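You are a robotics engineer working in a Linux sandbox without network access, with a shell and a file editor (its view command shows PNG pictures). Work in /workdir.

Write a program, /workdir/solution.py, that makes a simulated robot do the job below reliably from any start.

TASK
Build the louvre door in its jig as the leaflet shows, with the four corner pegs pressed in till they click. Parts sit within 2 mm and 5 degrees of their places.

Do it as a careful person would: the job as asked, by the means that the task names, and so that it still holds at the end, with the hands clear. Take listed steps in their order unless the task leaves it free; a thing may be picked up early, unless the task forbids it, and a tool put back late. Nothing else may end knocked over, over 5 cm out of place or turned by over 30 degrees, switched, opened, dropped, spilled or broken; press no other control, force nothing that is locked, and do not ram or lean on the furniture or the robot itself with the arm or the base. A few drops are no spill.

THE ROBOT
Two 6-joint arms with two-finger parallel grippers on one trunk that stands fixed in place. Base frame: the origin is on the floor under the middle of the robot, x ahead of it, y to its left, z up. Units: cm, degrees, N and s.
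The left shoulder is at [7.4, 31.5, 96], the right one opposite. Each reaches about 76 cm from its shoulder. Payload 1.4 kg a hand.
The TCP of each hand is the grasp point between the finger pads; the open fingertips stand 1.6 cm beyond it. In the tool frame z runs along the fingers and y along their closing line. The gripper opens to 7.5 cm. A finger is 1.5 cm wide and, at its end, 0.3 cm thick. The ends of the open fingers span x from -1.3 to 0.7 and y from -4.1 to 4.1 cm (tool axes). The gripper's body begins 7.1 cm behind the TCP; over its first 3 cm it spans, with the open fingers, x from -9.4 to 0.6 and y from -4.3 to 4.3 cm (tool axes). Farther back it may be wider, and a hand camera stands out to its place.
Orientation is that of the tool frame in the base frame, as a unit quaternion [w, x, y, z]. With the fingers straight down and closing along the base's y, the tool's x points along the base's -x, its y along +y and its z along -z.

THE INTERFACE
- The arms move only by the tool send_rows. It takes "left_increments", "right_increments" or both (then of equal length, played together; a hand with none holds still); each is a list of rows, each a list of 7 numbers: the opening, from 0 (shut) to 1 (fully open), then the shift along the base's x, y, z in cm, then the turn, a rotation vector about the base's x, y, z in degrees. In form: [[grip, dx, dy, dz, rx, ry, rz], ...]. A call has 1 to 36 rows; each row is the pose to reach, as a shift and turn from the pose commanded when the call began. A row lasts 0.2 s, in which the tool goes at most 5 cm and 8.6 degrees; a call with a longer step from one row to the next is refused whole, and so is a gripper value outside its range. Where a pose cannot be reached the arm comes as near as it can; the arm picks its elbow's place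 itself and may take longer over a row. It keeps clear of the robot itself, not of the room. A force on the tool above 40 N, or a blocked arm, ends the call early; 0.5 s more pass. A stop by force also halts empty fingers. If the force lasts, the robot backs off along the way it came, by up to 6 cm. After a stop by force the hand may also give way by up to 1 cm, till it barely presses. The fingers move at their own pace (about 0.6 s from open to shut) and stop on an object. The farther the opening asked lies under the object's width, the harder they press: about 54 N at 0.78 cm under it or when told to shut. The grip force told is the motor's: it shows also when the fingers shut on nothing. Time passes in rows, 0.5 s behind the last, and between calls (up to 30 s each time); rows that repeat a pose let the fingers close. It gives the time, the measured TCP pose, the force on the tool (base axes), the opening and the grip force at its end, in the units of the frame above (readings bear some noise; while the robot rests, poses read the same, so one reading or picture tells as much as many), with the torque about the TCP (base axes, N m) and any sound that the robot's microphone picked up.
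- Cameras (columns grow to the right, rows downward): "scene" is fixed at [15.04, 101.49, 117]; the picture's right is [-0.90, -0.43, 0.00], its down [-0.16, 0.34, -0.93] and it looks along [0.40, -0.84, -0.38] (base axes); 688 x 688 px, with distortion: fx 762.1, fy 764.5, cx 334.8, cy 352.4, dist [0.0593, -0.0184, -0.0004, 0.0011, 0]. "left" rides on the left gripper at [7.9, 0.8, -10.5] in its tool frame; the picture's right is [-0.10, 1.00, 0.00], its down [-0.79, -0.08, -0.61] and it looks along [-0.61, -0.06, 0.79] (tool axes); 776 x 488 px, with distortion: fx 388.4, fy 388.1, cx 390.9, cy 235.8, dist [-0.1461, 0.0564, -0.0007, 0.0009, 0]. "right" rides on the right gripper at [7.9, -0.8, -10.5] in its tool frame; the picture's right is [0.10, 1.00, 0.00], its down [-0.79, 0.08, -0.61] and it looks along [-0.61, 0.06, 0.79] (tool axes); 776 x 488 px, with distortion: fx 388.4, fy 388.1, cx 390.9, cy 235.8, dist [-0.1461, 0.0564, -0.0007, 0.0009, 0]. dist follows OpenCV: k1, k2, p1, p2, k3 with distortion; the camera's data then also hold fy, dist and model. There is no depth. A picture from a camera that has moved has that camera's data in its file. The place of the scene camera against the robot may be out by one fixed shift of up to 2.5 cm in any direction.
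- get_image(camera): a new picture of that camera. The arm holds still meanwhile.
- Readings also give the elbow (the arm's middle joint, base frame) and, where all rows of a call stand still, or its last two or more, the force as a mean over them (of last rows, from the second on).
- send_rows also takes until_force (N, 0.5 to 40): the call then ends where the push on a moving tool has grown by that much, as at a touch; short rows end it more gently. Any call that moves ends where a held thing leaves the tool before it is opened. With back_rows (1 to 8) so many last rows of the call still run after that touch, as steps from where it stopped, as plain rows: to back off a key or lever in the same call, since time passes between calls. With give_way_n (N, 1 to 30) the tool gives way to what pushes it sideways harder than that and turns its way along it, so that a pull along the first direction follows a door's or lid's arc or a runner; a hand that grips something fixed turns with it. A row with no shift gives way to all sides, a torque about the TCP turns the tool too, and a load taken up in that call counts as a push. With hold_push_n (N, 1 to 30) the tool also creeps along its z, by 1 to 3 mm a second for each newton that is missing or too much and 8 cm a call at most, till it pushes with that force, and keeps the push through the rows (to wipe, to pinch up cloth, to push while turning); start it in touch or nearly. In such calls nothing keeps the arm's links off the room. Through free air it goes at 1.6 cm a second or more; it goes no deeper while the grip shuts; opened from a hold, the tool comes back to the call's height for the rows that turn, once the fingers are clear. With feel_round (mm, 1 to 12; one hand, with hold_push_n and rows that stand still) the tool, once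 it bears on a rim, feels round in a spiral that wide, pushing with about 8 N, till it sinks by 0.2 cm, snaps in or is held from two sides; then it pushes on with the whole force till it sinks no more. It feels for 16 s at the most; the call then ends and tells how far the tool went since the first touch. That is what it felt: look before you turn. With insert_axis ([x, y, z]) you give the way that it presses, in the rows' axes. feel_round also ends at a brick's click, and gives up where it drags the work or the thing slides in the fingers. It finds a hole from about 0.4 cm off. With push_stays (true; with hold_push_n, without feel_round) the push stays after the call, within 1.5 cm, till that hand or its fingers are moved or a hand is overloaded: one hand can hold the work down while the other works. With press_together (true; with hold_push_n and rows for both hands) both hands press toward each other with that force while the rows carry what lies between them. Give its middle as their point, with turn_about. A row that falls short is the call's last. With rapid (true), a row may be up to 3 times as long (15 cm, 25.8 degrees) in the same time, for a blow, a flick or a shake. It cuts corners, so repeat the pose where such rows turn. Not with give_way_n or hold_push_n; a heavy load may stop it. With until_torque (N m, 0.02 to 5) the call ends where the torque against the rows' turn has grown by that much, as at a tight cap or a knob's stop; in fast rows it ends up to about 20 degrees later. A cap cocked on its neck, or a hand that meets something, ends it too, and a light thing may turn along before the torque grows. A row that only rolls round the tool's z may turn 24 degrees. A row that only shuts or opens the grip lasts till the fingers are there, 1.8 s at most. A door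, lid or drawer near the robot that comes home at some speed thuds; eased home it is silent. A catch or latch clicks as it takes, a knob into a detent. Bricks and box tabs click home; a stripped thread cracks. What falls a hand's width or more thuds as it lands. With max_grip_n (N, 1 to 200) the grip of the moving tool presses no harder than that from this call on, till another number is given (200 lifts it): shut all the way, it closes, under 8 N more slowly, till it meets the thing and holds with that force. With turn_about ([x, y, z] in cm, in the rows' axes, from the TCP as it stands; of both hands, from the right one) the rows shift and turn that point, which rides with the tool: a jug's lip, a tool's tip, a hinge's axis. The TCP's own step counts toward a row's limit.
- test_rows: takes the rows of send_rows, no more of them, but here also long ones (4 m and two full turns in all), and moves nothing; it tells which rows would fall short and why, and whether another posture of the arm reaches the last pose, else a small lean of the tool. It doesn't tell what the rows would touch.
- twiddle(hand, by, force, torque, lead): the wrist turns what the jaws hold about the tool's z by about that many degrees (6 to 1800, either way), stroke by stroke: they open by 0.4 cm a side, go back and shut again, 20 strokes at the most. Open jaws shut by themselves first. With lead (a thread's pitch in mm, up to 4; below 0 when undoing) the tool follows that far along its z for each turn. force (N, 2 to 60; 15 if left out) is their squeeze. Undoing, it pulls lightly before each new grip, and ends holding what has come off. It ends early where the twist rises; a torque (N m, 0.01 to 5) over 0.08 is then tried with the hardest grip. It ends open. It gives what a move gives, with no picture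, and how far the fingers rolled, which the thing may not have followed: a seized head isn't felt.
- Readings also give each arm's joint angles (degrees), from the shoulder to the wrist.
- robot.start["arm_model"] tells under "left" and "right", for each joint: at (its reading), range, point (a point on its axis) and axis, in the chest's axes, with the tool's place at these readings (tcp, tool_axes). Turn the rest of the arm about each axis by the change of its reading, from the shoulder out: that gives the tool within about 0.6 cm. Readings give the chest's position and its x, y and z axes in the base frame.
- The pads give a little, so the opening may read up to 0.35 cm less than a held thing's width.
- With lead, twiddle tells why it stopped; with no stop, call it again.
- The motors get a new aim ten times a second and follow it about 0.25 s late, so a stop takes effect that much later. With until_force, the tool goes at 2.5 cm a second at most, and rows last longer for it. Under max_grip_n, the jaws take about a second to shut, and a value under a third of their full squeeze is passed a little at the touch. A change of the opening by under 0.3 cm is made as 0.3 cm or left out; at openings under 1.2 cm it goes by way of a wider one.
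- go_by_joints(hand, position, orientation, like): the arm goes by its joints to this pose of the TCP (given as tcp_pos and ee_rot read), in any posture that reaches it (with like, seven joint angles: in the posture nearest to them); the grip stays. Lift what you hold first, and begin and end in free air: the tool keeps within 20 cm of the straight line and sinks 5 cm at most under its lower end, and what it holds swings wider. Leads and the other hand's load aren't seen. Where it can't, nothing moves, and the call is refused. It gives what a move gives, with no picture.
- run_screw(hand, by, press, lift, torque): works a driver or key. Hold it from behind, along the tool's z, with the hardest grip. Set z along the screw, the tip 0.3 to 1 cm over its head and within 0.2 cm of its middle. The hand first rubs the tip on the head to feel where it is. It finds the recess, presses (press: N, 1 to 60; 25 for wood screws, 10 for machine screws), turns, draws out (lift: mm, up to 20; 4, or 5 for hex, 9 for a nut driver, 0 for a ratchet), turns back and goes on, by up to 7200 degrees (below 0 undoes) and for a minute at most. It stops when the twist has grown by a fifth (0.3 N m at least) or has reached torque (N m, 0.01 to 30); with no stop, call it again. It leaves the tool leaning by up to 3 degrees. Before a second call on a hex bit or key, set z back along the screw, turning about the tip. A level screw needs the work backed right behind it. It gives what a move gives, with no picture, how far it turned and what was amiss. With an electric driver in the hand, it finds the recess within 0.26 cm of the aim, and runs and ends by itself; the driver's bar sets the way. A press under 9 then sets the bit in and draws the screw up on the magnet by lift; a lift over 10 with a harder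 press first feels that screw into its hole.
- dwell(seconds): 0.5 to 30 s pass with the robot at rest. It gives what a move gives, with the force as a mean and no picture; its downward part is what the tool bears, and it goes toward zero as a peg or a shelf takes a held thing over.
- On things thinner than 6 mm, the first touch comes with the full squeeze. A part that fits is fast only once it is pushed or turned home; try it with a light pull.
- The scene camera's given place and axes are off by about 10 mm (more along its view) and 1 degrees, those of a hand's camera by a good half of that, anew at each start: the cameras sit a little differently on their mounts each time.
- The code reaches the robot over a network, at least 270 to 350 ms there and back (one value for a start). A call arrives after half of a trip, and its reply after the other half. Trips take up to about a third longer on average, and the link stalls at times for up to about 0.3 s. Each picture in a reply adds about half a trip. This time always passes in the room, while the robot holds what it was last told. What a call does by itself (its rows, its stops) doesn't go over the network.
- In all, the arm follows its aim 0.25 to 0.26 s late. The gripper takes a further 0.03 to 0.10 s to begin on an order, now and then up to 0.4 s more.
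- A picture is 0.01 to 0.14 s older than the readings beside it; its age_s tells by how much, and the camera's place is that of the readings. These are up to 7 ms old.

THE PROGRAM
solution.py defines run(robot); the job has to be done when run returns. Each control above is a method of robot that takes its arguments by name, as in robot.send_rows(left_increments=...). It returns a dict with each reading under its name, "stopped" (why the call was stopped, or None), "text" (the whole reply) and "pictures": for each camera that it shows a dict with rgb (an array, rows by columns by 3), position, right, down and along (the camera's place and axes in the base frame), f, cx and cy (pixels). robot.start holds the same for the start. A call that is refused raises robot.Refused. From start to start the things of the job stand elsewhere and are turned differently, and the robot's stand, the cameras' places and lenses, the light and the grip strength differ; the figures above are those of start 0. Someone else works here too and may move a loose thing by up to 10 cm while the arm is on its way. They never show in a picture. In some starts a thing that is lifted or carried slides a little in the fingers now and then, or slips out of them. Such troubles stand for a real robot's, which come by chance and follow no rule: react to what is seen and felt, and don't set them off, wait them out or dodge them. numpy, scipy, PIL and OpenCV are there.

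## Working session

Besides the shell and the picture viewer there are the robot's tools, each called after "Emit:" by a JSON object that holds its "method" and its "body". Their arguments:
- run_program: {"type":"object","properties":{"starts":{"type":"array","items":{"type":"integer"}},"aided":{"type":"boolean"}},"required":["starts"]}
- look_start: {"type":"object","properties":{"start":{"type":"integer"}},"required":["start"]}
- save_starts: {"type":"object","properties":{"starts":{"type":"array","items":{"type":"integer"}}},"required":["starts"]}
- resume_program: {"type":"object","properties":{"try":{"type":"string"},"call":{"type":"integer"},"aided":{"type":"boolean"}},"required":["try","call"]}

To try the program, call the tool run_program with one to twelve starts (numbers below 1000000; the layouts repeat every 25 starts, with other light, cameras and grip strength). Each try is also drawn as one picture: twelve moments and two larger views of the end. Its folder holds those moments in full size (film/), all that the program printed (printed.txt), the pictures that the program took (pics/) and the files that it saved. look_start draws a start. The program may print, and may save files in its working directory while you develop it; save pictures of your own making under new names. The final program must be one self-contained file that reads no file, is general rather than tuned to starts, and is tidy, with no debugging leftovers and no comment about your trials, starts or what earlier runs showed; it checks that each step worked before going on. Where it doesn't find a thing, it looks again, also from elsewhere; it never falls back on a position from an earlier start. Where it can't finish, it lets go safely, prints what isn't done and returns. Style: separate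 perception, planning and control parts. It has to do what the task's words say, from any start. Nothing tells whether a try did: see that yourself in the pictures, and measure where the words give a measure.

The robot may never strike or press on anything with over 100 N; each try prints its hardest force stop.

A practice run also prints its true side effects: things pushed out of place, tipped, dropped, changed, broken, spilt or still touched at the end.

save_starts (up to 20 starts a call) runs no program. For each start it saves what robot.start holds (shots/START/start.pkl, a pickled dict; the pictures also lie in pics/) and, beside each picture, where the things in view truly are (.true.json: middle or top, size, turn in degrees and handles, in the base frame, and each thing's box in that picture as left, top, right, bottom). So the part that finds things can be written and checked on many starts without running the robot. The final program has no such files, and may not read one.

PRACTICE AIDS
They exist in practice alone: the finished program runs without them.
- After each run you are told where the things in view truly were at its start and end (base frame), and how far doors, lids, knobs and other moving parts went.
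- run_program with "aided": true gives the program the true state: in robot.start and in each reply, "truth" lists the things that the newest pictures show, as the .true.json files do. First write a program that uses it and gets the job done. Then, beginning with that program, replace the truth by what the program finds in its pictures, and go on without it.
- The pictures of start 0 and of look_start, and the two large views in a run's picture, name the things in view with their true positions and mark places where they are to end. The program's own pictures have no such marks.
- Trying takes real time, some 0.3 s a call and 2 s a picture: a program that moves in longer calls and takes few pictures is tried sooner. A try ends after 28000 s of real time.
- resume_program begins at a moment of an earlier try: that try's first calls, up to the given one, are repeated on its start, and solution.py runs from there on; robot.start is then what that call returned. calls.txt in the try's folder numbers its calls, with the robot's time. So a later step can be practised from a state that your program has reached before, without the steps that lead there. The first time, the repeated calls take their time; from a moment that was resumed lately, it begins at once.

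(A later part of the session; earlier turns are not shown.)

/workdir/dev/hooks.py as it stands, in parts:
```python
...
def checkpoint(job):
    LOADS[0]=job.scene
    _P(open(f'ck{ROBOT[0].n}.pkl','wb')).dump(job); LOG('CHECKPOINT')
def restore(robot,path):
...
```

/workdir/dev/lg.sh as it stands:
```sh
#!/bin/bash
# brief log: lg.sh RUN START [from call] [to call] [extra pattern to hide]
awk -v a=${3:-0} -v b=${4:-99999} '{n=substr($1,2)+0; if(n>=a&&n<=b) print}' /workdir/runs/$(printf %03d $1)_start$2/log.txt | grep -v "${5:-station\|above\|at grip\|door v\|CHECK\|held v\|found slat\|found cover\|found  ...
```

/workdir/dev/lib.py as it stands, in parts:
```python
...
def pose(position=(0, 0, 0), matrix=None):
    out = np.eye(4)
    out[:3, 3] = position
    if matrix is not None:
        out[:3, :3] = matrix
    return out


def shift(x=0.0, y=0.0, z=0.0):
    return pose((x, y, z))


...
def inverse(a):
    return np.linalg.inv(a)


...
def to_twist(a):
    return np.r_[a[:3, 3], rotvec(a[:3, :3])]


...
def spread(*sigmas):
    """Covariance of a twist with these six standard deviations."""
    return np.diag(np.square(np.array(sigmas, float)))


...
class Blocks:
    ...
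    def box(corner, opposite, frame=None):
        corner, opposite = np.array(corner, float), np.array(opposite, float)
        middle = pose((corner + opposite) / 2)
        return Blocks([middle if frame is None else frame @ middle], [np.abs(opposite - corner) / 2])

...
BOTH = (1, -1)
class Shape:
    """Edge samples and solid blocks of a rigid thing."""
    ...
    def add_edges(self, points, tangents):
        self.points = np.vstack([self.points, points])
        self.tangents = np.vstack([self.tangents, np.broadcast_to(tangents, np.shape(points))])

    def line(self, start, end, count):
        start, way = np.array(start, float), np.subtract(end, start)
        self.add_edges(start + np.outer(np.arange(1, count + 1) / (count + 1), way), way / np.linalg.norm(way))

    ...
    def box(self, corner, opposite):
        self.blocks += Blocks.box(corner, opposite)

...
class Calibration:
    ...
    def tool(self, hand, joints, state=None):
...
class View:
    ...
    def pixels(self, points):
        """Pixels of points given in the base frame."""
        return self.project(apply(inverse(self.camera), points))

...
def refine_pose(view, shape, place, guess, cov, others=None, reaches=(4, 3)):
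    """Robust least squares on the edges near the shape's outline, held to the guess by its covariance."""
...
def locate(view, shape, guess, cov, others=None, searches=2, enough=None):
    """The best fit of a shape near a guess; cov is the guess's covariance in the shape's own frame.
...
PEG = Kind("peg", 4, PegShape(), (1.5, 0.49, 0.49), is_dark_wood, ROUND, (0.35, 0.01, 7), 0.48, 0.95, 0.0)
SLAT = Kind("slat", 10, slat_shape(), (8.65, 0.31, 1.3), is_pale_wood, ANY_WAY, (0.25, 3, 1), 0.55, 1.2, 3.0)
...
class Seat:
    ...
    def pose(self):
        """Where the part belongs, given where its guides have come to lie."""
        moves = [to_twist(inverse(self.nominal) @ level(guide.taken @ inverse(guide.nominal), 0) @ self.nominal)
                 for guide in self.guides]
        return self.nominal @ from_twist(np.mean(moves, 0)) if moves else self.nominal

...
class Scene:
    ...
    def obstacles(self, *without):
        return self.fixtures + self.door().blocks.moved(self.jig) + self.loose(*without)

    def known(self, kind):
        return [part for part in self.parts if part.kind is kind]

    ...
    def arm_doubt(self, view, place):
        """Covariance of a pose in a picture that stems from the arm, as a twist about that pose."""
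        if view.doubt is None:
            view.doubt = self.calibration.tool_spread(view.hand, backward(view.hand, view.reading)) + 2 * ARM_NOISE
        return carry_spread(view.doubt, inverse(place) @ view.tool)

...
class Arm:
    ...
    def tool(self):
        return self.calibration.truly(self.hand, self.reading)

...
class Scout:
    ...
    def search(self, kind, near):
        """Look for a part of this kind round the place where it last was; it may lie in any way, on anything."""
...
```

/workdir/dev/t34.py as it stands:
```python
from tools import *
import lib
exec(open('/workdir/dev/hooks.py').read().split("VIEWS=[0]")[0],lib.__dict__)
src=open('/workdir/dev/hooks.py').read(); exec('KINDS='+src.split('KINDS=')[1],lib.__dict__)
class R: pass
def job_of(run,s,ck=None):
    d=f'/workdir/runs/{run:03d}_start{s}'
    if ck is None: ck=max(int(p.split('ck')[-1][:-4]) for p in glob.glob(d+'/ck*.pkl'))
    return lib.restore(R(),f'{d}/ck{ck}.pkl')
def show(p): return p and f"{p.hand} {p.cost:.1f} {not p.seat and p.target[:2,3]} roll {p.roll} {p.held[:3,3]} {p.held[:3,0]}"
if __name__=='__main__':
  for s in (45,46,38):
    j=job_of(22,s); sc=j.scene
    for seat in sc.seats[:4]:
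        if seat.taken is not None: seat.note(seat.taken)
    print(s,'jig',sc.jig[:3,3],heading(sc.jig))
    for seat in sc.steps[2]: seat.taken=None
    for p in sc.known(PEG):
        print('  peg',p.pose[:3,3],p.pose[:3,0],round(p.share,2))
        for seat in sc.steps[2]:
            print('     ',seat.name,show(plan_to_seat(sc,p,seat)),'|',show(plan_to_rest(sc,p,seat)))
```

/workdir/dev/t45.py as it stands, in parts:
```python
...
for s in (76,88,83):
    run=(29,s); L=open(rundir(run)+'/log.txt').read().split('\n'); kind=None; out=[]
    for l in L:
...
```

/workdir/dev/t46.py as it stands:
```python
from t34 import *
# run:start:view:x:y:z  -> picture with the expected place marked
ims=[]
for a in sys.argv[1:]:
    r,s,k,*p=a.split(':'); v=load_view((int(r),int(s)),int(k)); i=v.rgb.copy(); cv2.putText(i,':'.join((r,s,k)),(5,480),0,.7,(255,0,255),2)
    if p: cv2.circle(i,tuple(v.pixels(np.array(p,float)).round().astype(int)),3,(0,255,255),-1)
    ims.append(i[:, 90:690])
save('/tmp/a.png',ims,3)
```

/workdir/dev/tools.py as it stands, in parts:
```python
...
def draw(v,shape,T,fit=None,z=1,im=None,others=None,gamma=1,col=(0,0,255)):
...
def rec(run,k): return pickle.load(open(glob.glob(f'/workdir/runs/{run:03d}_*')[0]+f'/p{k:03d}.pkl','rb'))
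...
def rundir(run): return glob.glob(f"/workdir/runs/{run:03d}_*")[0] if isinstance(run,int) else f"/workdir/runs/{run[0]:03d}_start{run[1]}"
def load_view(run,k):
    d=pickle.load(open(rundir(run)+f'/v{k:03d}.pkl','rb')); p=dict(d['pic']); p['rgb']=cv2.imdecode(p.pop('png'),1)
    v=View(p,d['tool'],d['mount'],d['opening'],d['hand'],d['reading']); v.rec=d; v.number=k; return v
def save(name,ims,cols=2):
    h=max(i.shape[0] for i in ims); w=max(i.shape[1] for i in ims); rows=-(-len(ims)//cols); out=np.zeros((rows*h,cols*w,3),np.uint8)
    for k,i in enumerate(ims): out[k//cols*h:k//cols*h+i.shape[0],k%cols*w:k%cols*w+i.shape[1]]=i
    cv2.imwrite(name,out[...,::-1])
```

```bash
cd /workdir/dev && cat > t47.py <<'E'
from t34 import *
v=load_view((29,88),159); w=load_view((29,88),161)
j=job_of(29,88,736)
save('/tmp/a.png',[v.rgb,draw(w,SLAT.shape,w.tool@w.rec['load'])],2)
E
python3 t47.py
```

```text
(no output)
```

View /tmp/a.png

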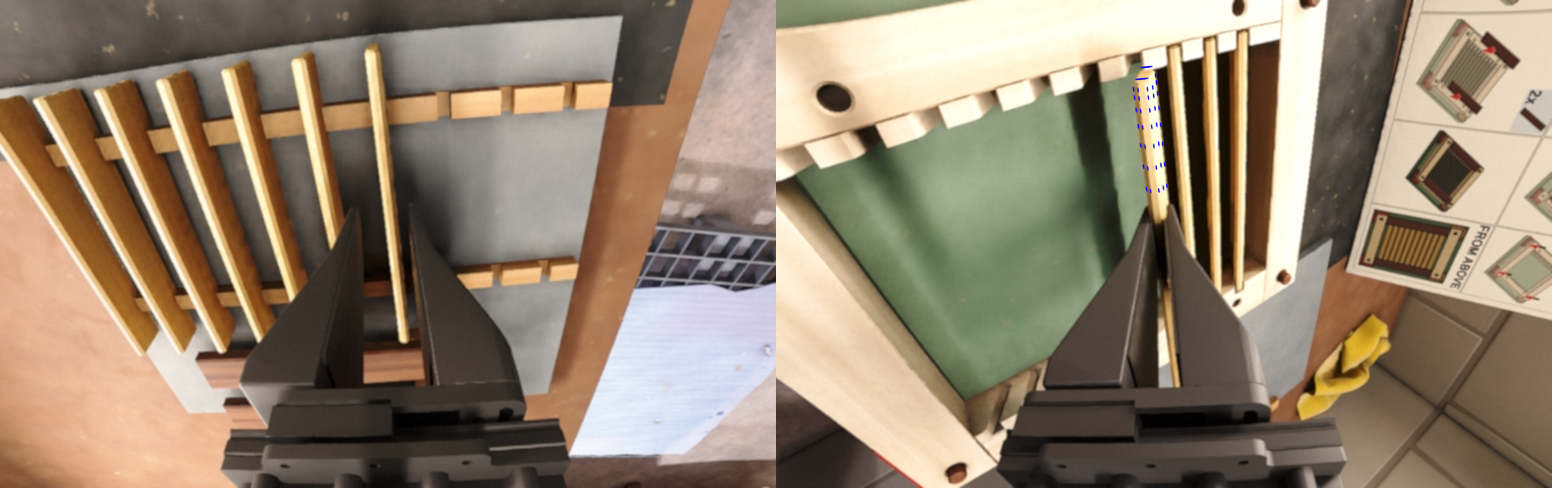

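```bash
cd /workdir/dev && cat > t48.py <<'E'
from t34 import *
import re
for s in (88,76):
    run=(29,s); L=open(rundir(run)+'/log.txt').read().split('\n'); ck=None; pos=None
    for l in L:
        if 'CHECKPOINT' in l: ck=int(l[1:l.index(']')]); fresh=True
        if '== ' in l: slat='slat' in l; pos=np.array(re.search(r'seat \[(.*?)\]',l)[1].split(),float) if slat else None
        m=re.search(r'part v(\d+)',l)
        if m and pos is not None and fresh:
            fresh=False
            sc=job_of(29,s,ck).scene; p=min(sc.known(SLAT),key=lambda p:np.linalg.norm(p.pose[:3,3]-pos)); v=load_view(run,int(m[1]))
            sc.calibration.state,sc.calibration.cov=v.rec['cal']; o=sc.obstacles(p); tot=p.cov+sc.arm_doubt(v,p.pose)
            f=locate(v,SLAT.shape,p.pose,tot,o,searches=3)
            row=[]
            for d in np.arange(-1.5,1.51,.15):
                g=refine_pose(v,SLAT.shape,f.pose@shift(d),p.pose@shift(d+(inverse(p.pose)@f.pose)[0,3]),tot,o); row.append((g.merit,to_twist(inverse(p.pose)@g.pose)))
            b=max(row,key=lambda r:r[0])
            print(s,m[1],'sd',np.sqrt(np.diag(tot))[:3],round(f.merit),to_twist(inverse(p.pose)@f.pose)[[0,2,4]],'best',round(b[0]),b[1][[0,2,4]],' '.join(str(round(r[0])) for r in row))
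E
python3 t48.py
```

```text
88 147 sd [0.2  0.2  0.19] 69 [-0.39 -0.04  0.14] best 77 [-0.63  0.11 -0.25] 50 56 48 59 66 64 66 72 74 77 69 70 69 69 54 58 58 58 56 58 58
88 151 sd [0.2  0.19 0.19] 62 [-0.22 -0.07  0.07] best 69 [-0.51  0.15 -0.14] 43 38 42 48 50 53 54 46 69 69 62 62 61 43 46 46 46 42 42 42 42
88 155 sd [0.2  0.18 0.19] 56 [-0.14 -0.01  0.07] best 62 [-0.44  0.21 -0.24] 29 27 32 32 40 45 45 62 59 59 56 56 53 37 37 38 40 40 40 32 32
88 159 sd [0.19 0.18 0.17] 61 [-0.18 -0.02  0.11] best 64 [-0.86  0.03 -0.04] 45 42 37 45 50 62 64 54 59 59 58 58 62 50 46 51 50 48 42 43 45
88 182 sd [0.19 0.18 0.17] 50 [-0.21  0.02  0.12] best 64 [-0.45  0.18 -0.21] 32 29 37 40 46 42 43 45 64 64 50 51 51 34 32 30 32 32 18 21 22
76 141 sd [0.21 0.19 0.17] 83 [-0.1   0.03  0.01] best 83 [-0.1   0.03 -0.03] 42 48 48 50 48 67 67 67 75 83 83 83 77 74 56 56 54 54 53 51 50
76 145 sd [0.2  0.19 0.17] 91 [-0.11 -0.02  0.06] best 88 [-0.11 -0.02  0.06] 58 67 64 67 61 77 74 83 74 86 85 88 88 86 69 64 62 62 62 62 56
76 149 sd [0.21 0.18 0.18] 102 [-0.22 -0.14  0.03] best 102 [-0.22 -0.12  0.06] 60 61 67 67 70 77 80 80 88 102 102 98 99 86 78 72 74 77 77 74 67
76 153 sd [0.2  0.18 0.19] 94 [-0.2  -0.04 -0.08] best 102 [-0.2  -0.04 -0.1 ] 61 54 48 46 46 72 69 85 70 88 94 102 102 70 70 66 69 69 75 74 56
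76 157 sd [0.19 0.18 0.17] 102 [-0.13 -0.05 -0.07] best 102 [-0.13 -0.04 -0.06] 70 69 70 70 80 82 91 99 93 102 102 102 101 84 81 82 85 88 85 71 71
76 161 sd [0.18 0.17 0.17] 117 [-0.12 -0.06 -0.07] best 118 [-0.12 -0.06 -0.06] 91 91 93 86 80 90 94 109 106 106 118 104 107 94 94 83 85 85 85 82 75
76 165 sd [0.19 0.18 0.2 ] 77 [-0.33 -0.37  0.57] best 104 [-1.37 -0.13  0.02] 99 101 99 101 104 99 93 91 85 85 77 74 70 70 69 66 61 67 68 59 59
76 175 sd [0.19 0.18 0.17] 69 [-0.14 -0.05 -0.26] best 69 [-0.15 -0.04 -0.24] 46 44 41 41 47 45 51 58 56 69 69 65 65 59 54 47 47 46 45 45 45
76 185 sd [0.19 0.19 0.18] 77 [-0.13 -0.01 -0.28] best 77 [-0.13 -0.01 -0.27] 53 51 54 50 63 68 67 74 69 76 77 77 63 64 52 53 53 56 56 57 59
76 189 sd [0.2  0.19 0.19] 58 [-0.33 -0.09 -0.31] best 58 [-0.33 -0.08 -0.33] 22 27 32 38 40 40 40 42 54 58 58 58 53 51 34 27 32 27 26 22 18
```

```bash
cd /workdir/dev && cat > t49.py <<'E'
from t34 import *
ims=[]
for s,ck,k,pos in ((88,736,159,(48.42,32.02,76.45)),(88,None,147,None),(76,802,165,(44.08,42.99,76.6))):
    run=(29,s); v=load_view(run,k)
    if ck is None: ck=max(c for c in [int(p.split('ck')[-1][:-4]) for p in glob.glob(rundir(run)+'/ck*.pkl')] if c<v.rec['call'])
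    sc=job_of(29,s,ck).scene; pos=pos or (v.tool@shift(z=5))[:3,3]
    p=min(sc.known(SLAT),key=lambda p:np.linalg.norm(p.pose[:3,3]-pos))
    sc.calibration.state,sc.calibration.cov=v.rec['cal']; o=sc.obstacles(p); tot=p.cov+sc.arm_doubt(v,p.pose)
    f=locate(v,SLAT.shape,p.pose,tot,o,searches=3)
    row=[refine_pose(v,SLAT.shape,f.pose@shift(d),p.pose@shift(d+(inverse(p.pose)@f.pose)[0,3]),tot,o) for d in np.arange(-1.5,1.51,.15)]
    b=max(row,key=lambda r:r.merit)
    c=int(v.pixels(f.pose[:3,3])[0])*3
    ims+=[draw(v,SLAT.shape,g.pose,g,z=3,others=o)[30:1130,c-130:c+130] for g in (f,b)]
save('/tmp/a.png',ims,6)
E
python3 t49.py
```

```text
(no output)
```

View /tmp/a.png

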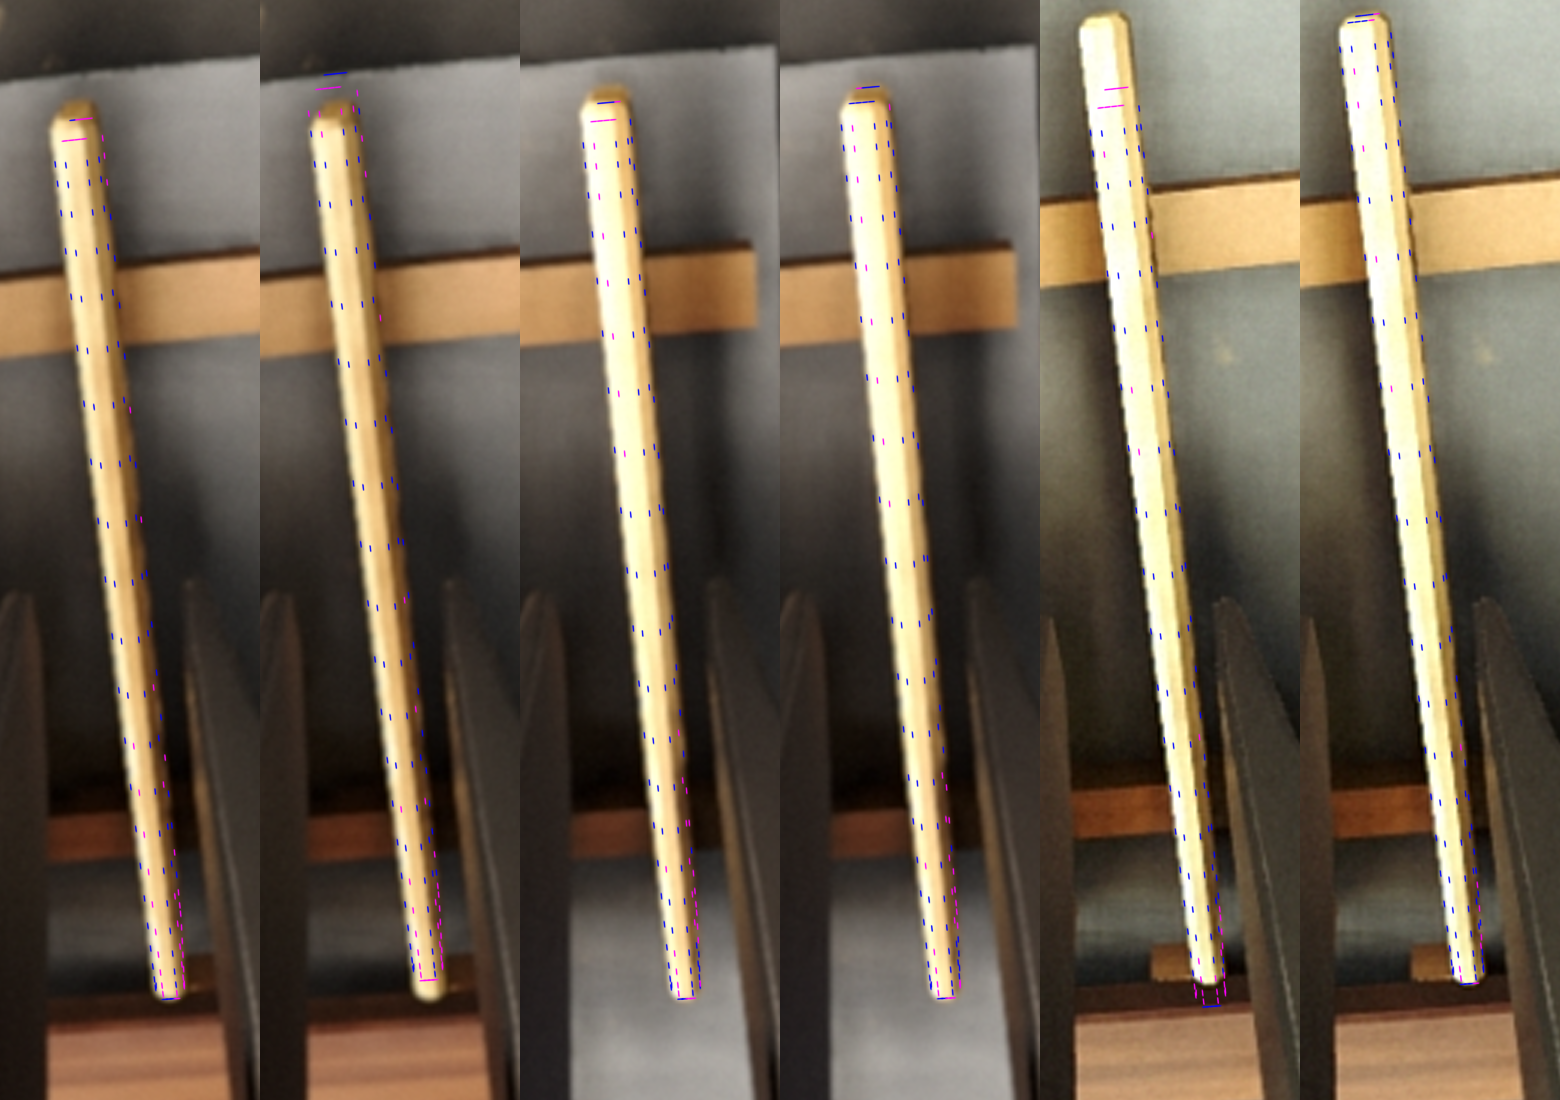

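```bash
cd /workdir/dev && cat > t48.py <<'E'
from t34 import *
import re
def shape(n):
    shape, along = Shape(), 8.47 * np.sin(np.radians(np.linspace(-80, 80, 22)))
    for y, z in ((0.31, 1.11), (0.15, 1.3)):
        shape.box((-8.55, -y, -z), (8.55, y, z))
    for a, b in itertools.product(BOTH, BOTH):
        for y, z in ((0.31, 1.11), (0.15, 1.3)):
            shape.add_edges([(x, a * y, b * z) for x in along], (1, 0, 0))
        shape.line((a * 8.54, b * 0.31, -1.3), (a * 8.54, b * 0.31, 1.3), 5)
        shape.line((a * 8.65, -0.16, b * 1.18), (a * 8.65, 0.16, b * 1.18), n)
        shape.line((a * 8.54, -0.16, b * 1.3), (a * 8.54, 0.16, b * 1.3), n//2)
    return shape
cases=[]
for s in (88,76,83):
    run=(29,s); L=open(rundir(run)+'/log.txt').read().split('\n'); ck=None; pos=None
    for l in L:
        if 'CHECKPOINT' in l: ck=int(l[1:l.index(']')]); fresh=True
        if '== ' in l: slat='slat' in l; pos=np.array(re.search(r'seat \[(.*?)\]',l)[1].split(),float) if slat else None
        m=re.search(r'part v(\d+)',l)
        if m and pos is not None and fresh:
            fresh=False
            sc=job_of(29,s,ck).scene; p=min(sc.known(SLAT),key=lambda p:np.linalg.norm(p.pose[:3,3]-pos)); v=load_view(run,int(m[1]))
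            sc.calibration.state,sc.calibration.cov=v.rec['cal']; o=sc.obstacles(p); tot=p.cov+sc.arm_doubt(v,p.pose)
            cases.append((s,m[1],v,p,o,tot))
if __name__=='__main__':
  for s,k,v,p,o,tot in cases:
    out=''
    for S in (SLAT.shape,shape(8)):
        for seed in range(3):
            f=locate(v,S,p.pose,tot+spread(.6,0,.1,0,0,0),o,searches=3); out+=f'{round(f.merit):4d} {to_twist(inverse(p.pose)@f.pose)[[0,2]]}'
        out+=' |'
    print(s,k,out)
E
sed -n 1,5p /dev/null; python3 t48.py
```

```text
88 147   77 [-0.63  0.12]  74 [-0.63  0.12]  75 [-0.63  0.12] |  85 [-0.63  0.12]  85 [-0.63  0.12]  83 [-0.63  0.12] |
88 151   69 [-0.51  0.15]  69 [-0.51  0.15]  69 [-0.51  0.15] |  78 [-0.51  0.17]  78 [-0.51  0.17]  78 [-0.51  0.17] |
88 155   59 [-0.44  0.21]  59 [-0.44  0.21]  59 [-0.44  0.21] |  72 [-0.44  0.21]  72 [-0.44  0.21]  72 [-0.44  0.21] |
88 159   61 [-0.47  0.17]  61 [-0.47  0.17]  61 [-0.47  0.17] |  70 [-0.47  0.18]  70 [-0.47  0.17]  70 [-0.47  0.17] |
88 182   64 [-0.45  0.19]  64 [-0.45  0.19]  61 [-0.45  0.19] |  74 [-0.46  0.2 ]  75 [-0.46  0.2 ]  75 [-0.46  0.2 ] |
76 141   83 [-0.1   0.03]  83 [-0.1   0.03]  83 [-0.1   0.03] |  94 [-0.1   0.03]  93 [-0.1   0.03]  93 [-0.1   0.03] |
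76 145   90 [-0.11 -0.02]  90 [-0.11 -0.02]  93 [-0.11 -0.02] |  99 [-0.12 -0.01]  99 [-0.12 -0.01]  99 [-0.12 -0.01] |
76 149  101 [-0.22 -0.14] 102 [-0.22 -0.14] 102 [-0.22 -0.14] | 114 [-0.22 -0.14] 114 [-0.22 -0.14] 114 [-0.22 -0.14] |
76 153   94 [-0.2  -0.03]  94 [-0.2  -0.03]  94 [-0.2  -0.03] | 106 [-0.21 -0.03] 106 [-0.21 -0.02] 109 [-0.21 -0.03] |
76 157  102 [-0.13 -0.05] 102 [-0.13 -0.05] 102 [-0.13 -0.05] | 117 [-0.13 -0.04] 117 [-0.13 -0.04] 117 [-0.13 -0.04] |
76 161  118 [-0.12 -0.06] 118 [-0.12 -0.06] 118 [-0.12 -0.06] | 133 [-0.12 -0.06] 133 [-0.12 -0.06] 133 [-0.12 -0.06] |
76 165  101 [-1.42 -0.1 ] 101 [-1.42 -0.1 ] 102 [-1.42 -0.1 ] | 114 [-1.42 -0.09] 114 [-1.42 -0.09] 112 [-1.42 -0.1 ] |
76 175   69 [-0.14 -0.05]  69 [-0.14 -0.05]  69 [-0.14 -0.05] |  80 [-0.14 -0.06]  80 [-0.14 -0.06]  80 [-0.14 -0.06] |
76 185   77 [-0.13 -0.01]  77 [-0.13 -0.01]  77 [-0.13 -0.01] |  83 [-0.13 -0.01]  79 [-0.13 -0.01]  83 [-0.13 -0.01] |
76 189   58 [-0.33 -0.09]  58 [-0.33 -0.09]  58 [-0.33 -0.09] |  66 [-0.33 -0.11]  67 [-0.33 -0.11]  66 [-0.33 -0.11] |
83 134   92 [ 0.27 -0.04]  92 [ 0.27 -0.04]  92 [ 0.27 -0.04] | 102 [0.2 0. ] 102 [0.2 0. ] 102 [0.2 0. ] |
83 138   91 [ 0.33 -0.02]  90 [ 0.33 -0.02]  91 [ 0.33 -0.02] |  99 [ 0.32 -0.01]  99 [ 0.33 -0.01]  99 [ 0.33 -0.01] |
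83 142   69 [ 0.26 -0.04]  69 [ 0.27 -0.04]  68 [ 0.26 -0.04] |  72 [ 0.26 -0.04]  73 [ 0.26 -0.04]  73 [ 0.26 -0.04] |
83 146  103 [0.13 0.03] 103 [0.13 0.03] 103 [0.13 0.03] | 109 [0.12 0.03] 111 [0.12 0.03] 111 [0.12 0.03] |
83 150   98 [0.15 0.  ]  97 [0.14 0.01]  97 [0.15 0.01] | 109 [0.14 0.  ] 106 [0.14 0.  ] 105 [0.14 0.01] |
83 154   75 [0.34 0.04]  75 [0.34 0.04]  75 [0.34 0.04] |  85 [0.33 0.04]  85 [0.33 0.04]  85 [0.33 0.04] |
83 158   90 [ 0.41 -0.06]  88 [ 0.41 -0.06]  88 [ 0.41 -0.06] |  96 [ 0.41 -0.06]  94 [ 0.41 -0.06]  96 [ 0.41 -0.06] |
83 162   99 [ 0.39 -0.1 ]  99 [ 0.39 -0.1 ]  99 [ 0.39 -0.1 ] | 104 [ 0.39 -0.09] 104 [ 0.39 -0.09] 106 [ 0.39 -0.08] |
83 166   89 [-0.   -0.09]  89 [-0.   -0.09]  89 [-0.   -0.09] |  96 [-0.01 -0.09]  96 [-0.01 -0.09]  96 [-0.01 -0.09] |
83 170   52 [-0.42 -0.05]  53 [-0.41 -0.05]  53 [-0.42 -0.05] |  61 [0.06 0.03]  61 [0.07 0.03]  61 [0.06 0.03] |
```

```bash
cd /workdir/dev && python3 t46.py 29:79:100:73.81:-24.82:75.12 29:83:116:62.76:-14.65:74.9 29:89:88 29:83:124 29:76:197 29:76:190; cd ..; dev/lg.sh 29 79 425 445 xxx; dev/lg.sh 29 83 540 600 xxx; dev/lg.sh 29 89 360 426
```

```text
[425] door v99 n=424 s=0.78 [-0.06 -0.03 0.03 -0.03 0.16 0.16]
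[425] RESULT near left peg v99 (24, 0.69, ([ 1.72, 0.02, -0.01, 0.03, 0.44, -0.03]), (-0.32))
[425] CHECKPOINT
[425] == near right peg right cost 29.6 to rest [ 74.03 -25.05 74.92] roll -24 held [-0.42 0.18 2.36] [-0.8 0.39 0.45]
[428] part v100 None
[428] LOST a peg was lost [ 74.03 -25.05 74.92]
[434] found peg [ 73.81 -24.82 75.12] yaw 85 tilt 1 share 0.75
[434] == near right peg right cost 28.5 to rest [ 73.81 -24.82 75.12] roll -24 held [-0.42 0.18 2.36] [-0.8 0.39 0.45]
[436] part v104 None
[436] LOST a peg was lost [ 73.81 -24.82 75.12]
[442] found peg [ 73.73 -24.88 75.11] yaw 84 tilt 2 share 0.80
[442] == near right peg right cost 28.0 to rest [ 73.73 -24.88 75.11] roll -24 held [-0.42 0.18 2.36] [-0.8 0.39 0.45]
[444] part v108 None
[444] LOST a peg was lost [ 73.73 -24.88 75.11]
[540] press 3.3 [ 0.04 -0.09 -0.06] [0.6, -0.1, 0.1]
[541] press 2.0 [-0.03 -0.02 -0.74] [0.0, -0.3, 1.3]
[542] press 1.2 [-0.06 0.02 -0.81] [-0.4, 0.0, 6.7]
[543] press 4.1 [-0.08 0.01 -0.83] [0.0, 0.8, 10.8]
[544] press 7.3 [-0.1 0.02 -0.85] [-0.3, 0.4, 11.0]
[545] press 10.5 [-0.09 -0.02 -0.89] [-0.2, 0.8, 18.3]
[546] press 13.6 [-0.1 0.02 -0.9 ] [0.4, 0.4, 17.4]
[547] press 16.8 [-0.16 0.02 -1.28] [-0.9, 0.3, 14.1]
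[548] press 17.8 [-0.18 -0. -1.37] [0.4, 1.0, 17.5]
[549] NOTE 549 heard snap
[549] press 20.5 [-0.18 0.01 -1.74] [-0.8, 0.5, 19.3]
[552] door v115 n=411 s=0.80 [-0.03 -0.01 -0.04 -0.11 0.13 0.15]
[552] RESULT near left peg v115 (29, 0.83, ([ 1.56, -0.02, -0.07, 0.02, -1.52, 0.15]), (-0.23))
[552] CHECKPOINT
[552] == near right peg right cost 12.1 to rest [ 62.76 -14.65 74.9 ] roll 0 held [-0.08 0. 1.46] [-0.87 0. 0.5 ]
[555] part v116 None
[555] LOST a peg was lost [ 62.76 -14.65 74.9 ]
[561] found peg [ 62.19 -15.51 74.9 ] yaw 113 tilt 2 share 0.76
[561] == near right peg right cost 9.4 to rest [ 62.19 -15.51 74.9 ] roll 0 held [-0.38 0. 1.62] [ 0. 1. -0.]
[563] part v120 (30, 0.79, ([ 0.03, 0.04, -0.01, 0.03, -0.02, -0.01]))
[569] at grip [-0. 0.05 0.32 -0.23 -0.14 -0.24]
[576] held v122 n=20 s=1.00 gain 0 [-0. 0.06 -0.11 0.02 -0.04 -0.02] 
[576] door v122 n=211 s=0.78 [-0.09 0.01 -0.01 -0.3 0.18 0.01]
[585] laid v123 (33, 0.87, ([-0.22, -0.33, 0.21, -0.01, 0.24, 0.44]))
[585] found peg [29.64 10.91 77.34] yaw -120 tilt 30 share 0.85
[585] == near right peg right cost 3.7 to seat [29.64 10.91 77.34] roll 0 held [-0.34 0. 1.9 ] [ 0.71 -0. -0.71]
[587] part v124 None
[587] LOST a peg was lost [29.64 10.91 77.34]
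[594] found peg [29.41 10.88 77.68] yaw 58 tilt 2 share 0.92
[594] == near right peg right cost 0.7 to seat [29.41 10.88 77.68] roll 0 held [-0.34 0. 1.89] [-0.71 0. 0.71]
[597] part v128 (48, 0.8, ([-0.16, -0.1 , -0.12, -0.03, 0.08, -0.05]))
[599] at grip [-0.28 0.04 0.32 0.03 -1.36 -0.29]
[360] press 10.3 [-0.51 -0.14 -0.67] [1.3, -0.9, 9.8]
[361] press 12.9 [-0.58 -0.17 -0.75] [2.8, -1.0, 11.3]
[362] press 15.7 [-0.63 -0.08 -0.91] [-2.3, 2.2, 12.1]
[363] NOTE 363 heard snap
[363] press 18.0 [-0.51 0.01 -1.33] [2.4, -0.7, 16.3]
[366] RESULT far left peg v83 (23, 0.66, ([ 1.43, 0.06, 0.03, 0.18, -0.6 , -0.37]), (-0.29))
[366] == far right peg right cost 8.6 to rest [ 27.04 -44.62 76. ] roll 0 held [ 0.03 -0. 1.2 ] [-1. -0. -0.09]
[370] part v84 (37, 0.95, ([-0.11, 0.13, -0.04, 0.11, 0.03, 0. ]))
[387] laid v87 (39, 1.0, ([ 0.35, 0.04, 0.13, 0. , -0.1 , -0.03]))
[387] found peg [34.16 -3.99 77.35] yaw 31 tilt 0 share 0.95
[387] == far right peg right cost 3.7 to seat [34.16 -3.99 77.35] roll 0 held [-0.34 0. 1.89] [-0.71 0. 0.71]
[389] part v88 None
[389] LOST a peg was lost [34.16 -3.99 77.35]
[395] found peg [26.76 22.23 74.87] yaw -1 tilt 1 share 0.61
[395] == far right peg right cost 9.0 to rest [ 55.63 -32.87 75.77] roll 0 held [-0.03 -0. 1.22] [ 1. -0. -0.09]
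[397] part v92 (39, 0.97, ([ 0.19, -0.09, -0.09, -0.08, -0.2 , 0.01]))
[416] laid v95 (38, 0.95, ([-0.42, 0.02, 0.14, 0. , 0.18, -0.98]))
[416] found peg [34.28 -3.88 77.38] yaw -150 tilt 0 share 0.89
[416] == far right peg right cost 3.5 to seat [34.28 -3.88 77.38] roll 0 held [-0.34 0. 1.9 ] [ 0.71 -0. -0.71]
[418] part v96 None
[418] LOST a peg was lost [34.28 -3.88 77.38]
[424] found peg [34.31 -3.82 77.44] yaw 30 tilt 2 share 0.87
[424] == far right peg right cost 2.9 to seat [34.31 -3.82 77.44] roll 0 held [-0.32 -0. 1.92] [-0.71 0. 0.71]
[426] part v100 None
[426] LOST a peg was lost [34.31 -3.82 77.44]
```

View /tmp/a.png

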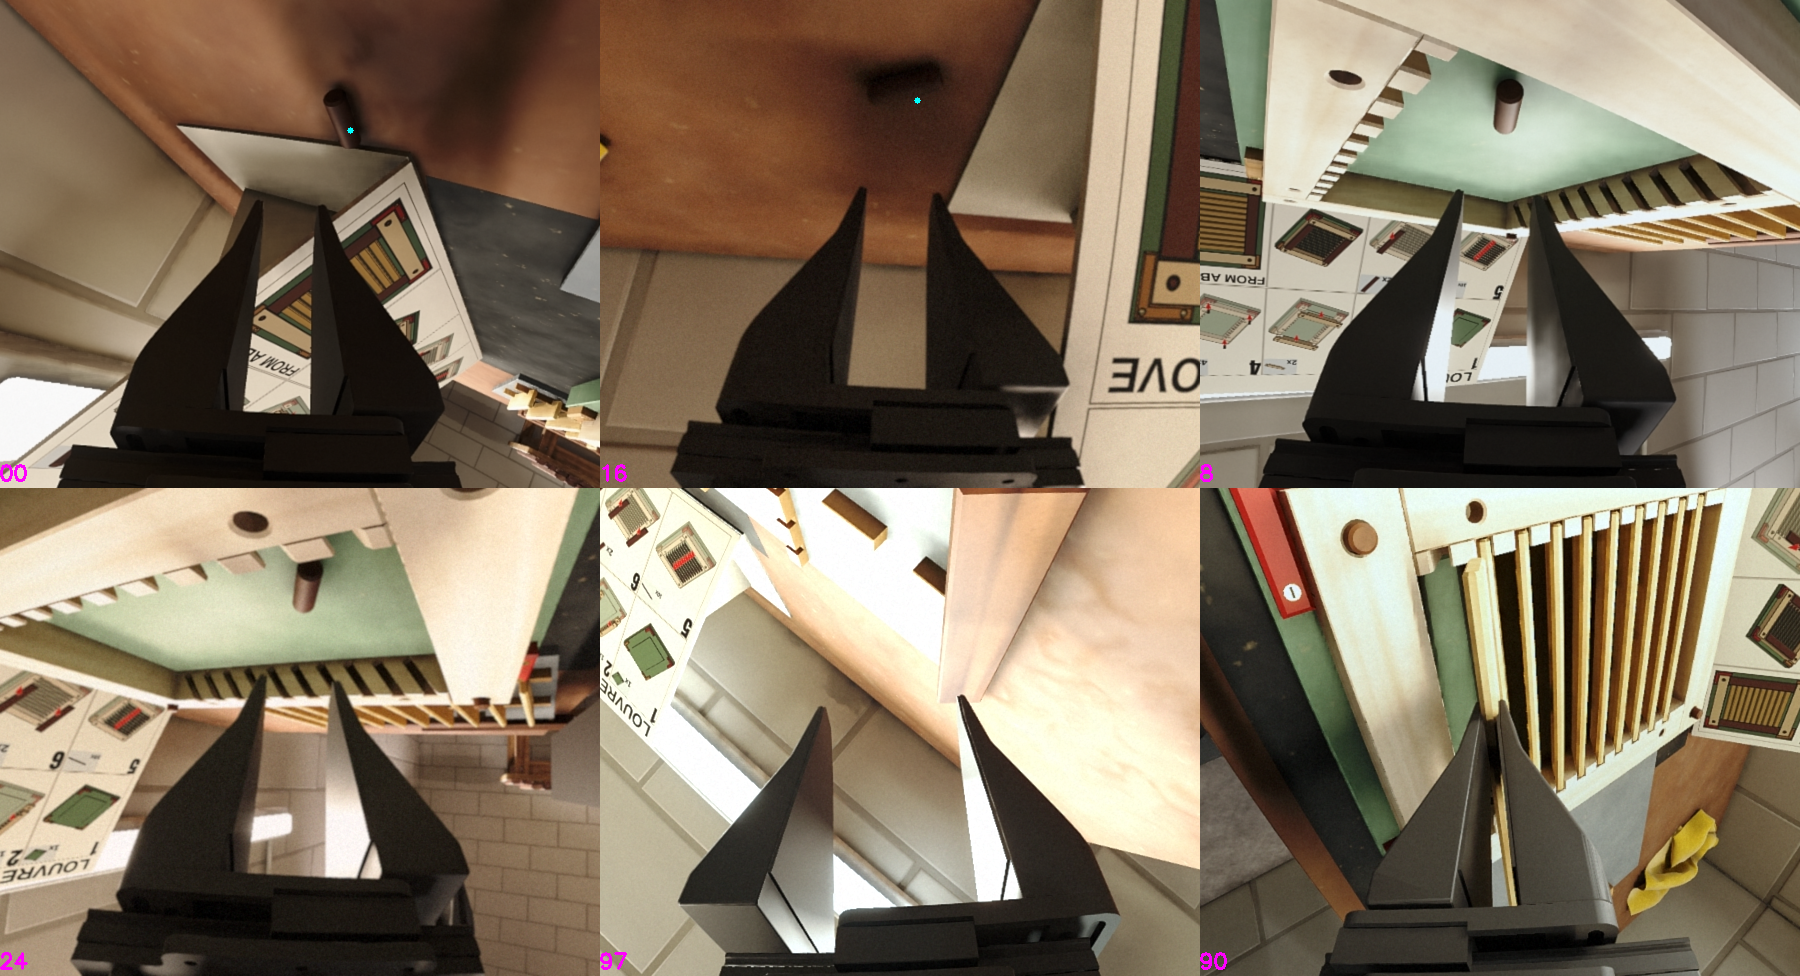

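```bash
cd /workdir/dev && cat > t50.py <<'E'
from t34 import *
import re
def boost(v,top,ref):
    u=copy.copy(v); u._distances=None
    lum=cv2.GaussianBlur(v.rgb.max(2).astype(np.float32),(0,0),2)
    g=np.clip(ref/(lum+10),1,top)[...,None]; u.slope_x=v.slope_x*g; u.slope_y=v.slope_y*g; return u
for r,s in ((29,79),(29,83),(29,89),(29,76),(29,88)):
    run=(r,s); L=open(rundir(run)+'/log.txt').read().split('\n'); ck=None; pos=None
    for l in L:
        if 'CHECKPOINT' in l: ck=int(l[1:l.index(']')]); fresh=True
        if '== ' in l: pos=np.array(re.search(r'(?:seat|rest) \[(.*?)\]',l)[1].split(),float) if 'peg' in l else None
        m=re.search(r'part v(\d+)',l)
        if m and pos is not None and fresh:
            fresh=False
            sc=job_of(r,s,ck).scene
            if not sc.known(PEG): continue
            p=min(sc.known(PEG),key=lambda p:np.linalg.norm(p.pose[:3,3]-pos)); v=load_view(run,int(m[1]))
            sc.calibration.state,sc.calibration.cov=v.rec['cal']; o=sc.obstacles(p); tot=p.cov+sc.arm_doubt(v,p.pose)
            out=''
            for u in (v,boost(v,2.5,100),boost(v,4,140)):
                f=locate(u,PEG.shape,p.pose,tot,o,searches=3); g=[locate(u,PEG.shape,shift(*d)@p.pose,tot,o,searches=3).share for d in ((2.5,0,0),(0,2.5,0),(-2.5,0,0),(0,-2.5,0))]
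                out+=f' | {f.count} {f.share:.2f} {(f.pose-p.pose)[:3,3]} false {max(g):.2f}'
            print(s,m[1],out)
E
python3 t50.py
```

```text
79 79  | 32 0.80 [ 0.2   0.15 -0.12] false 0.22 | 32 0.80 [ 0.2   0.14 -0.13] false 0.22 | 34 0.85 [ 0.2   0.14 -0.12] false 0.20
79 90  | 45 0.82 [-0.11  0.11  0.02] false 0.39 | 44 0.80 [-0.09  0.09 -0.02] false 0.38 | 44 0.80 [-0.09  0.09 -0.01] false 0.29
79 100  | 33 0.58 [ 0.21 -0.01 -0.08] false 0.20 | 35 0.61 [ 0.21 -0.02 -0.07] false 0.21 | 37 0.65 [ 0.23  0.01 -0.09] false 0.18
83 96  | 14 0.93 [-0.32  0.14 -0.07] false 0.19 | 14 1.00 [-0.32  0.15 -0.08] false 0.28 | 14 1.00 [-0.32  0.15 -0.08] false 0.28
83 106  | 27 0.71 [ 0.02 -0.03  0.11] false 0.19 | 27 0.71 [ 0.03 -0.03  0.11] false 0.21 | 29 0.76 [ 0.03 -0.04  0.11] false 0.21
83 116  | 14 0.25 [-0.04  0.36 -0.29] false 0.27 | 23 0.40 [-0.13  0.33 -0.13] false 0.38 | 29 0.49 [-0.08  0.35 -0.2 ] false 0.51
89 84  | 38 0.97 [-0.15  0.18 -0.05] false 0.28 | 38 0.97 [-0.13  0.18 -0.07] false 0.28 | 38 0.97 [-0.14  0.18 -0.07] false 0.35
76 87  | 28 0.70 [-0.12  0.06 -0.11] false 0.21 | 28 0.70 [-0.11  0.05 -0.11] false 0.16 | 31 0.78 [-0.07  0.09 -0.19] false 0.21
76 121  | 41 0.77 [-0.55  0.07 -0.31] false 0.28 | 39 0.74 [-0.52  0.08 -0.36] false 0.25 | 40 0.75 [-0.52  0.08 -0.36] false 0.23
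76 131  | 33 0.87 [-0.01 -0.01  0.08] false 0.13 | 31 0.82 [-0.    0.    0.07] false 0.13 | 31 0.82 [-0.    0.    0.07] false 0.17
88 106  | 24 0.62 [-0.24  0.18 -0.23] false 0.27 | 21 0.54 [-0.24  0.17 -0.21] false 0.32 | 24 0.63 [-0.23  0.2  -0.26] false 0.26
88 122  | 8 0.20 [ 0.24 -0.02  0.11] false 0.23 | 2 0.05 [ 0.14 -0.18  0.08] false 0.20 | 10 0.28 [ 0.24 -0.55  0.19] false 0.33
88 136  | 43 0.75 [ 0.71  0.68 -0.61] false 0.48 | 22 0.37 [-0.16  0.19 -0.57] false 0.48 | 42 0.74 [ 0.71  0.68 -0.62] false 0.47
```

```bash
cd /workdir && for s in 76 79 83 88 89; do echo "--- $s"; grep "   jig \|== " runs/029_start$s/log.txt | grep -A1 "   jig" | sed 's/np.float64//g; s/array//g; s/  */ /g' | cut -c1-50 | grep -v '^--'; done; dev/lg.sh 29 83 835 849 xxx; grep "haul" runs/029_start89/log.txt | head -40 | sed 's/np.float64//g; s/array//g; s/  */ /g'
```

```text
--- 76
--- 79
[53] jig [47.93 3.27] -1.4 miss 7.0
[74] jig [41.86 2.22] -4.3 miss 2.5
[94] jig [41.05 2.75] -2.0 miss 0.8
[94] == left stile right cost 1.9 to rest [ 47.59 
--- 83
[53] jig [32.58 13.74] -0.3 miss 4.1
[70] jig [34.1 13.77] -2.6 miss 3.2
[88] jig [35.23 13.7 ] -0.7 miss 1.6
[111] jig [35.62 13.72] -1.7 miss 1.5
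[137] jig [35.7 13.72] -1.6 miss 1.4
[161] jig [35.82 13.7 ] -1.3 miss 1.2
[161] == left stile left cost 0.3 to seat [31.98 -
--- 88
[53] jig [51.61 3.61] -0.4 miss 10.6
[78] jig [41.91 1.91] -4.3 miss 3.3
[98] jig [41.45 3.38] -1.4 miss 0.8
[98] == left stile right cost 1.9 to rest [ 51.48 
--- 89
[53] jig [41.85 -1.06] 0.5 miss 1.7
[74] jig [41.41 -0.85] 1.6 miss 1.6
[95] jig [36.19 2.1 ] 4.9 miss 6.7
[119] jig [39.26 -0.7 ] 2.4 miss 1.6
[136] jig [40.07 -0.5 ] 1.3 miss 0.8
[136] == left stile right cost 1.4 to seat [ 42.86
[835] door v169 n=722 s=0.88 [-0.04 0.01 -0.05 0.05 -0.01 -0.01]
[835] RESULT slat 9 v169 (54, 0.9, ([-0.01, -0.01, -0.02, 0.65, 0.03, -0. ]), (0.01))
[835] CHECKPOINT
[835] == slat 10 left cost 8.2 to seat [19.09 39.34 76.44] roll 27 held [-2.98 -0.32 1.94] [-1. 0. 0.09]
[838] part v170 (51, 0.76, ([-0.04, -0.05, -0.02, -0.03, -0.04, 0.26]))
[840] at grip [ 0.14 0.04 -0.04 -0.46 -0.16 0.09]
[841] light width 0.62
[845] NOTE 845 left hand out of reach, approached as far as the arm can row 24 (row 24: the arm would meet the robot's body; short by 0.6 cm and 5.0 degrees)
[845] TROUBLE the arm was stopped on its way
[846] NOTE 846 left hand out of reach, approached as far as the arm can row 1 (row 1: the arm would meet the robot's body; short by 1.1 cm and 6.0 degrees)
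[846] TROUBLE the arm was stopped on its way
[847] NOTE 847 left hand out of reach, approached as far as the arm can row 1 (row 1: the arm would meet the robot's body; short by 1.1 cm and 6.0 degrees)
[847] TROUBLE the arm was stopped on its way
[848] NOTE 848 left hand out of reach, approached as far as the arm can row 1 (row 1: the arm would meet the robot's body; short by 1.1 cm and 6.0 degrees)
[848] TROUBLE the arm was stopped on its way
[849] NOTE 849 left hand out of reach, approached as far as the arm can row 1 (row 1: the arm would meet the robot's body; short by 1.1 cm and 6.0 degrees)
[849] TROUBLE the arm was stopped on its way
[849] FAILED the arm was stopped on its way
[849] CHECKPOINT
[63] haul 0.0 [0. 0. 0.] [0. 0. 0.] [-0.5, -0.1, 1.2]
[64] haul 0.2 [-1.7 0.37 -0.1 ] [-0.95 0.21 -0.06] [5.7, 0.2, -1.2]
[65] haul 0.5 [-3.47 0.75 -0.16] [-0.98 0.21 -0.03] [5.4, 1.3, 0.0]
[66] haul 0.6 [-5.24 1.14 -0.18] [-0.98 0.21 -0.01] [6.1, 0.8, 0.3]
[67] haul 1.0 [-6.24 1.75 -0.22] [-0.56 0.34 -0.02] [7.7, -0.8, -0.3]
[68] haul 1.0 [-7.12 2.39 -0.23] [-0.49 0.35 -0.01] [8.2, -3.0, -0.2]
[69] haul 1.3 [-7.47 3.03 -0.29] [-0.19 0.36 -0.03] [9.1, -4.5, 0.6]
[85] haul 0.0 [0. 0. 0.] [0. 0. 0.] [-1.3, 0.1, 15.2]
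[86] haul 0.3 [-1.64 -0.13 -0.07] [-0.91 -0.07 -0.04] [2.2, 2.1, 6.5]
[87] haul 0.4 [-3.26 -0.14 -0.18] [-0.9 -0. -0.06] [3.9, -0.4, 6.7]
[88] haul 0.5 [-4.64 -0.04 -0.23] [-0.76 0.06 -0.03] [2.0, -0.8, 6.9]
[89] haul 0.7 [-5.67 -0.03 -0.3 ] [-0.58 0.01 -0.04] [4.5, 0.7, 8.5]
[90] haul 1.1 [-6.05 -0.15 -0.36] [-0.21 -0.07 -0.03] [3.6, -0.6, 9.7]
[104] haul 0.0 [0. 0. 0.] [0. 0. 0.] [2.4, 0.6, 2.4]
[105] haul 0.3 [ 1.05 -1.27 0.04] [ 0.58 -0.71 0.02] [-8.9, -0.8, 1.1]
[106] haul 0.4 [ 2.22 -2.76 0.06] [ 0.65 -0.83 0.01] [-6.5, 2.1, 1.5]
[107] haul 0.6 [ 3.46 -4.23 0.13] [ 0.69 -0.82 0.04] [-7.7, 4.8, 1.7]
[108] haul 0.7 [ 4.67 -5.76 0.13] [ 0.67 -0.85 0.01] [-4.6, 6.7, 2.5]
[109] haul 1.3 [ 5.35 -6.49 0.26] [ 0.38 -0.4 0.07] [-8.1, 4.8, 0.3]
[110] haul 2.0 [ 6.03 -7.25 0.26] [ 0.38 -0.42 0. ] [-8.0, 5.6, -0.1]
[111] haul 2.9 [ 6.38 -7.63 0.26] [ 0.2 -0.21 -0. ] [-5.5, 6.1, 1.7]
[112] haul 4.1 [ 6.61 -7.44 0.34] [0.13 0.1 0.04] [-11.0, 4.5, 0.9]
[113] haul 5.2 [ 6.81 -7.47 0.38] [ 0.11 -0.02 0.03] [-9.5, 5.2, -0.1]
[114] haul 5.5 [ 6.97 -7.42 0.39] [0.08 0.03 0. ] [-5.3, 6.2, 1.1]
[125] haul 0.0 [0. 0. 0.] [0. 0. 0.] [-1.0, -0.4, 0.8]
[126] haul 0.2 [ 1.77 0.1 -0.04] [ 0.98 0.05 -0.02] [-2.9, -3.1, 1.6]
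[127] haul 0.2 [ 3.47 0.12 -0.12] [ 0.95 0.01 -0.04] [-5.0, -1.4, 1.3]
[128] haul 0.3 [ 5.04 0.07 -0.22] [ 0.87 -0.03 -0.06] [-6.0, 0.1, 1.8]
[129] haul 0.6 [ 6.16 -0.24 -0.37] [ 0.62 -0.17 -0.08] [-4.9, -0.8, -2.0]
[130] haul 0.6 [ 7.17 -0.57 -0.5 ] [ 0.56 -0.18 -0.07] [-7.2, -0.3, 1.3]
[131] haul 1.1 [ 7.34 -1.19 -0.67] [ 0.1 -0.35 -0.09] [-8.7, 3.8, -1.8]
```

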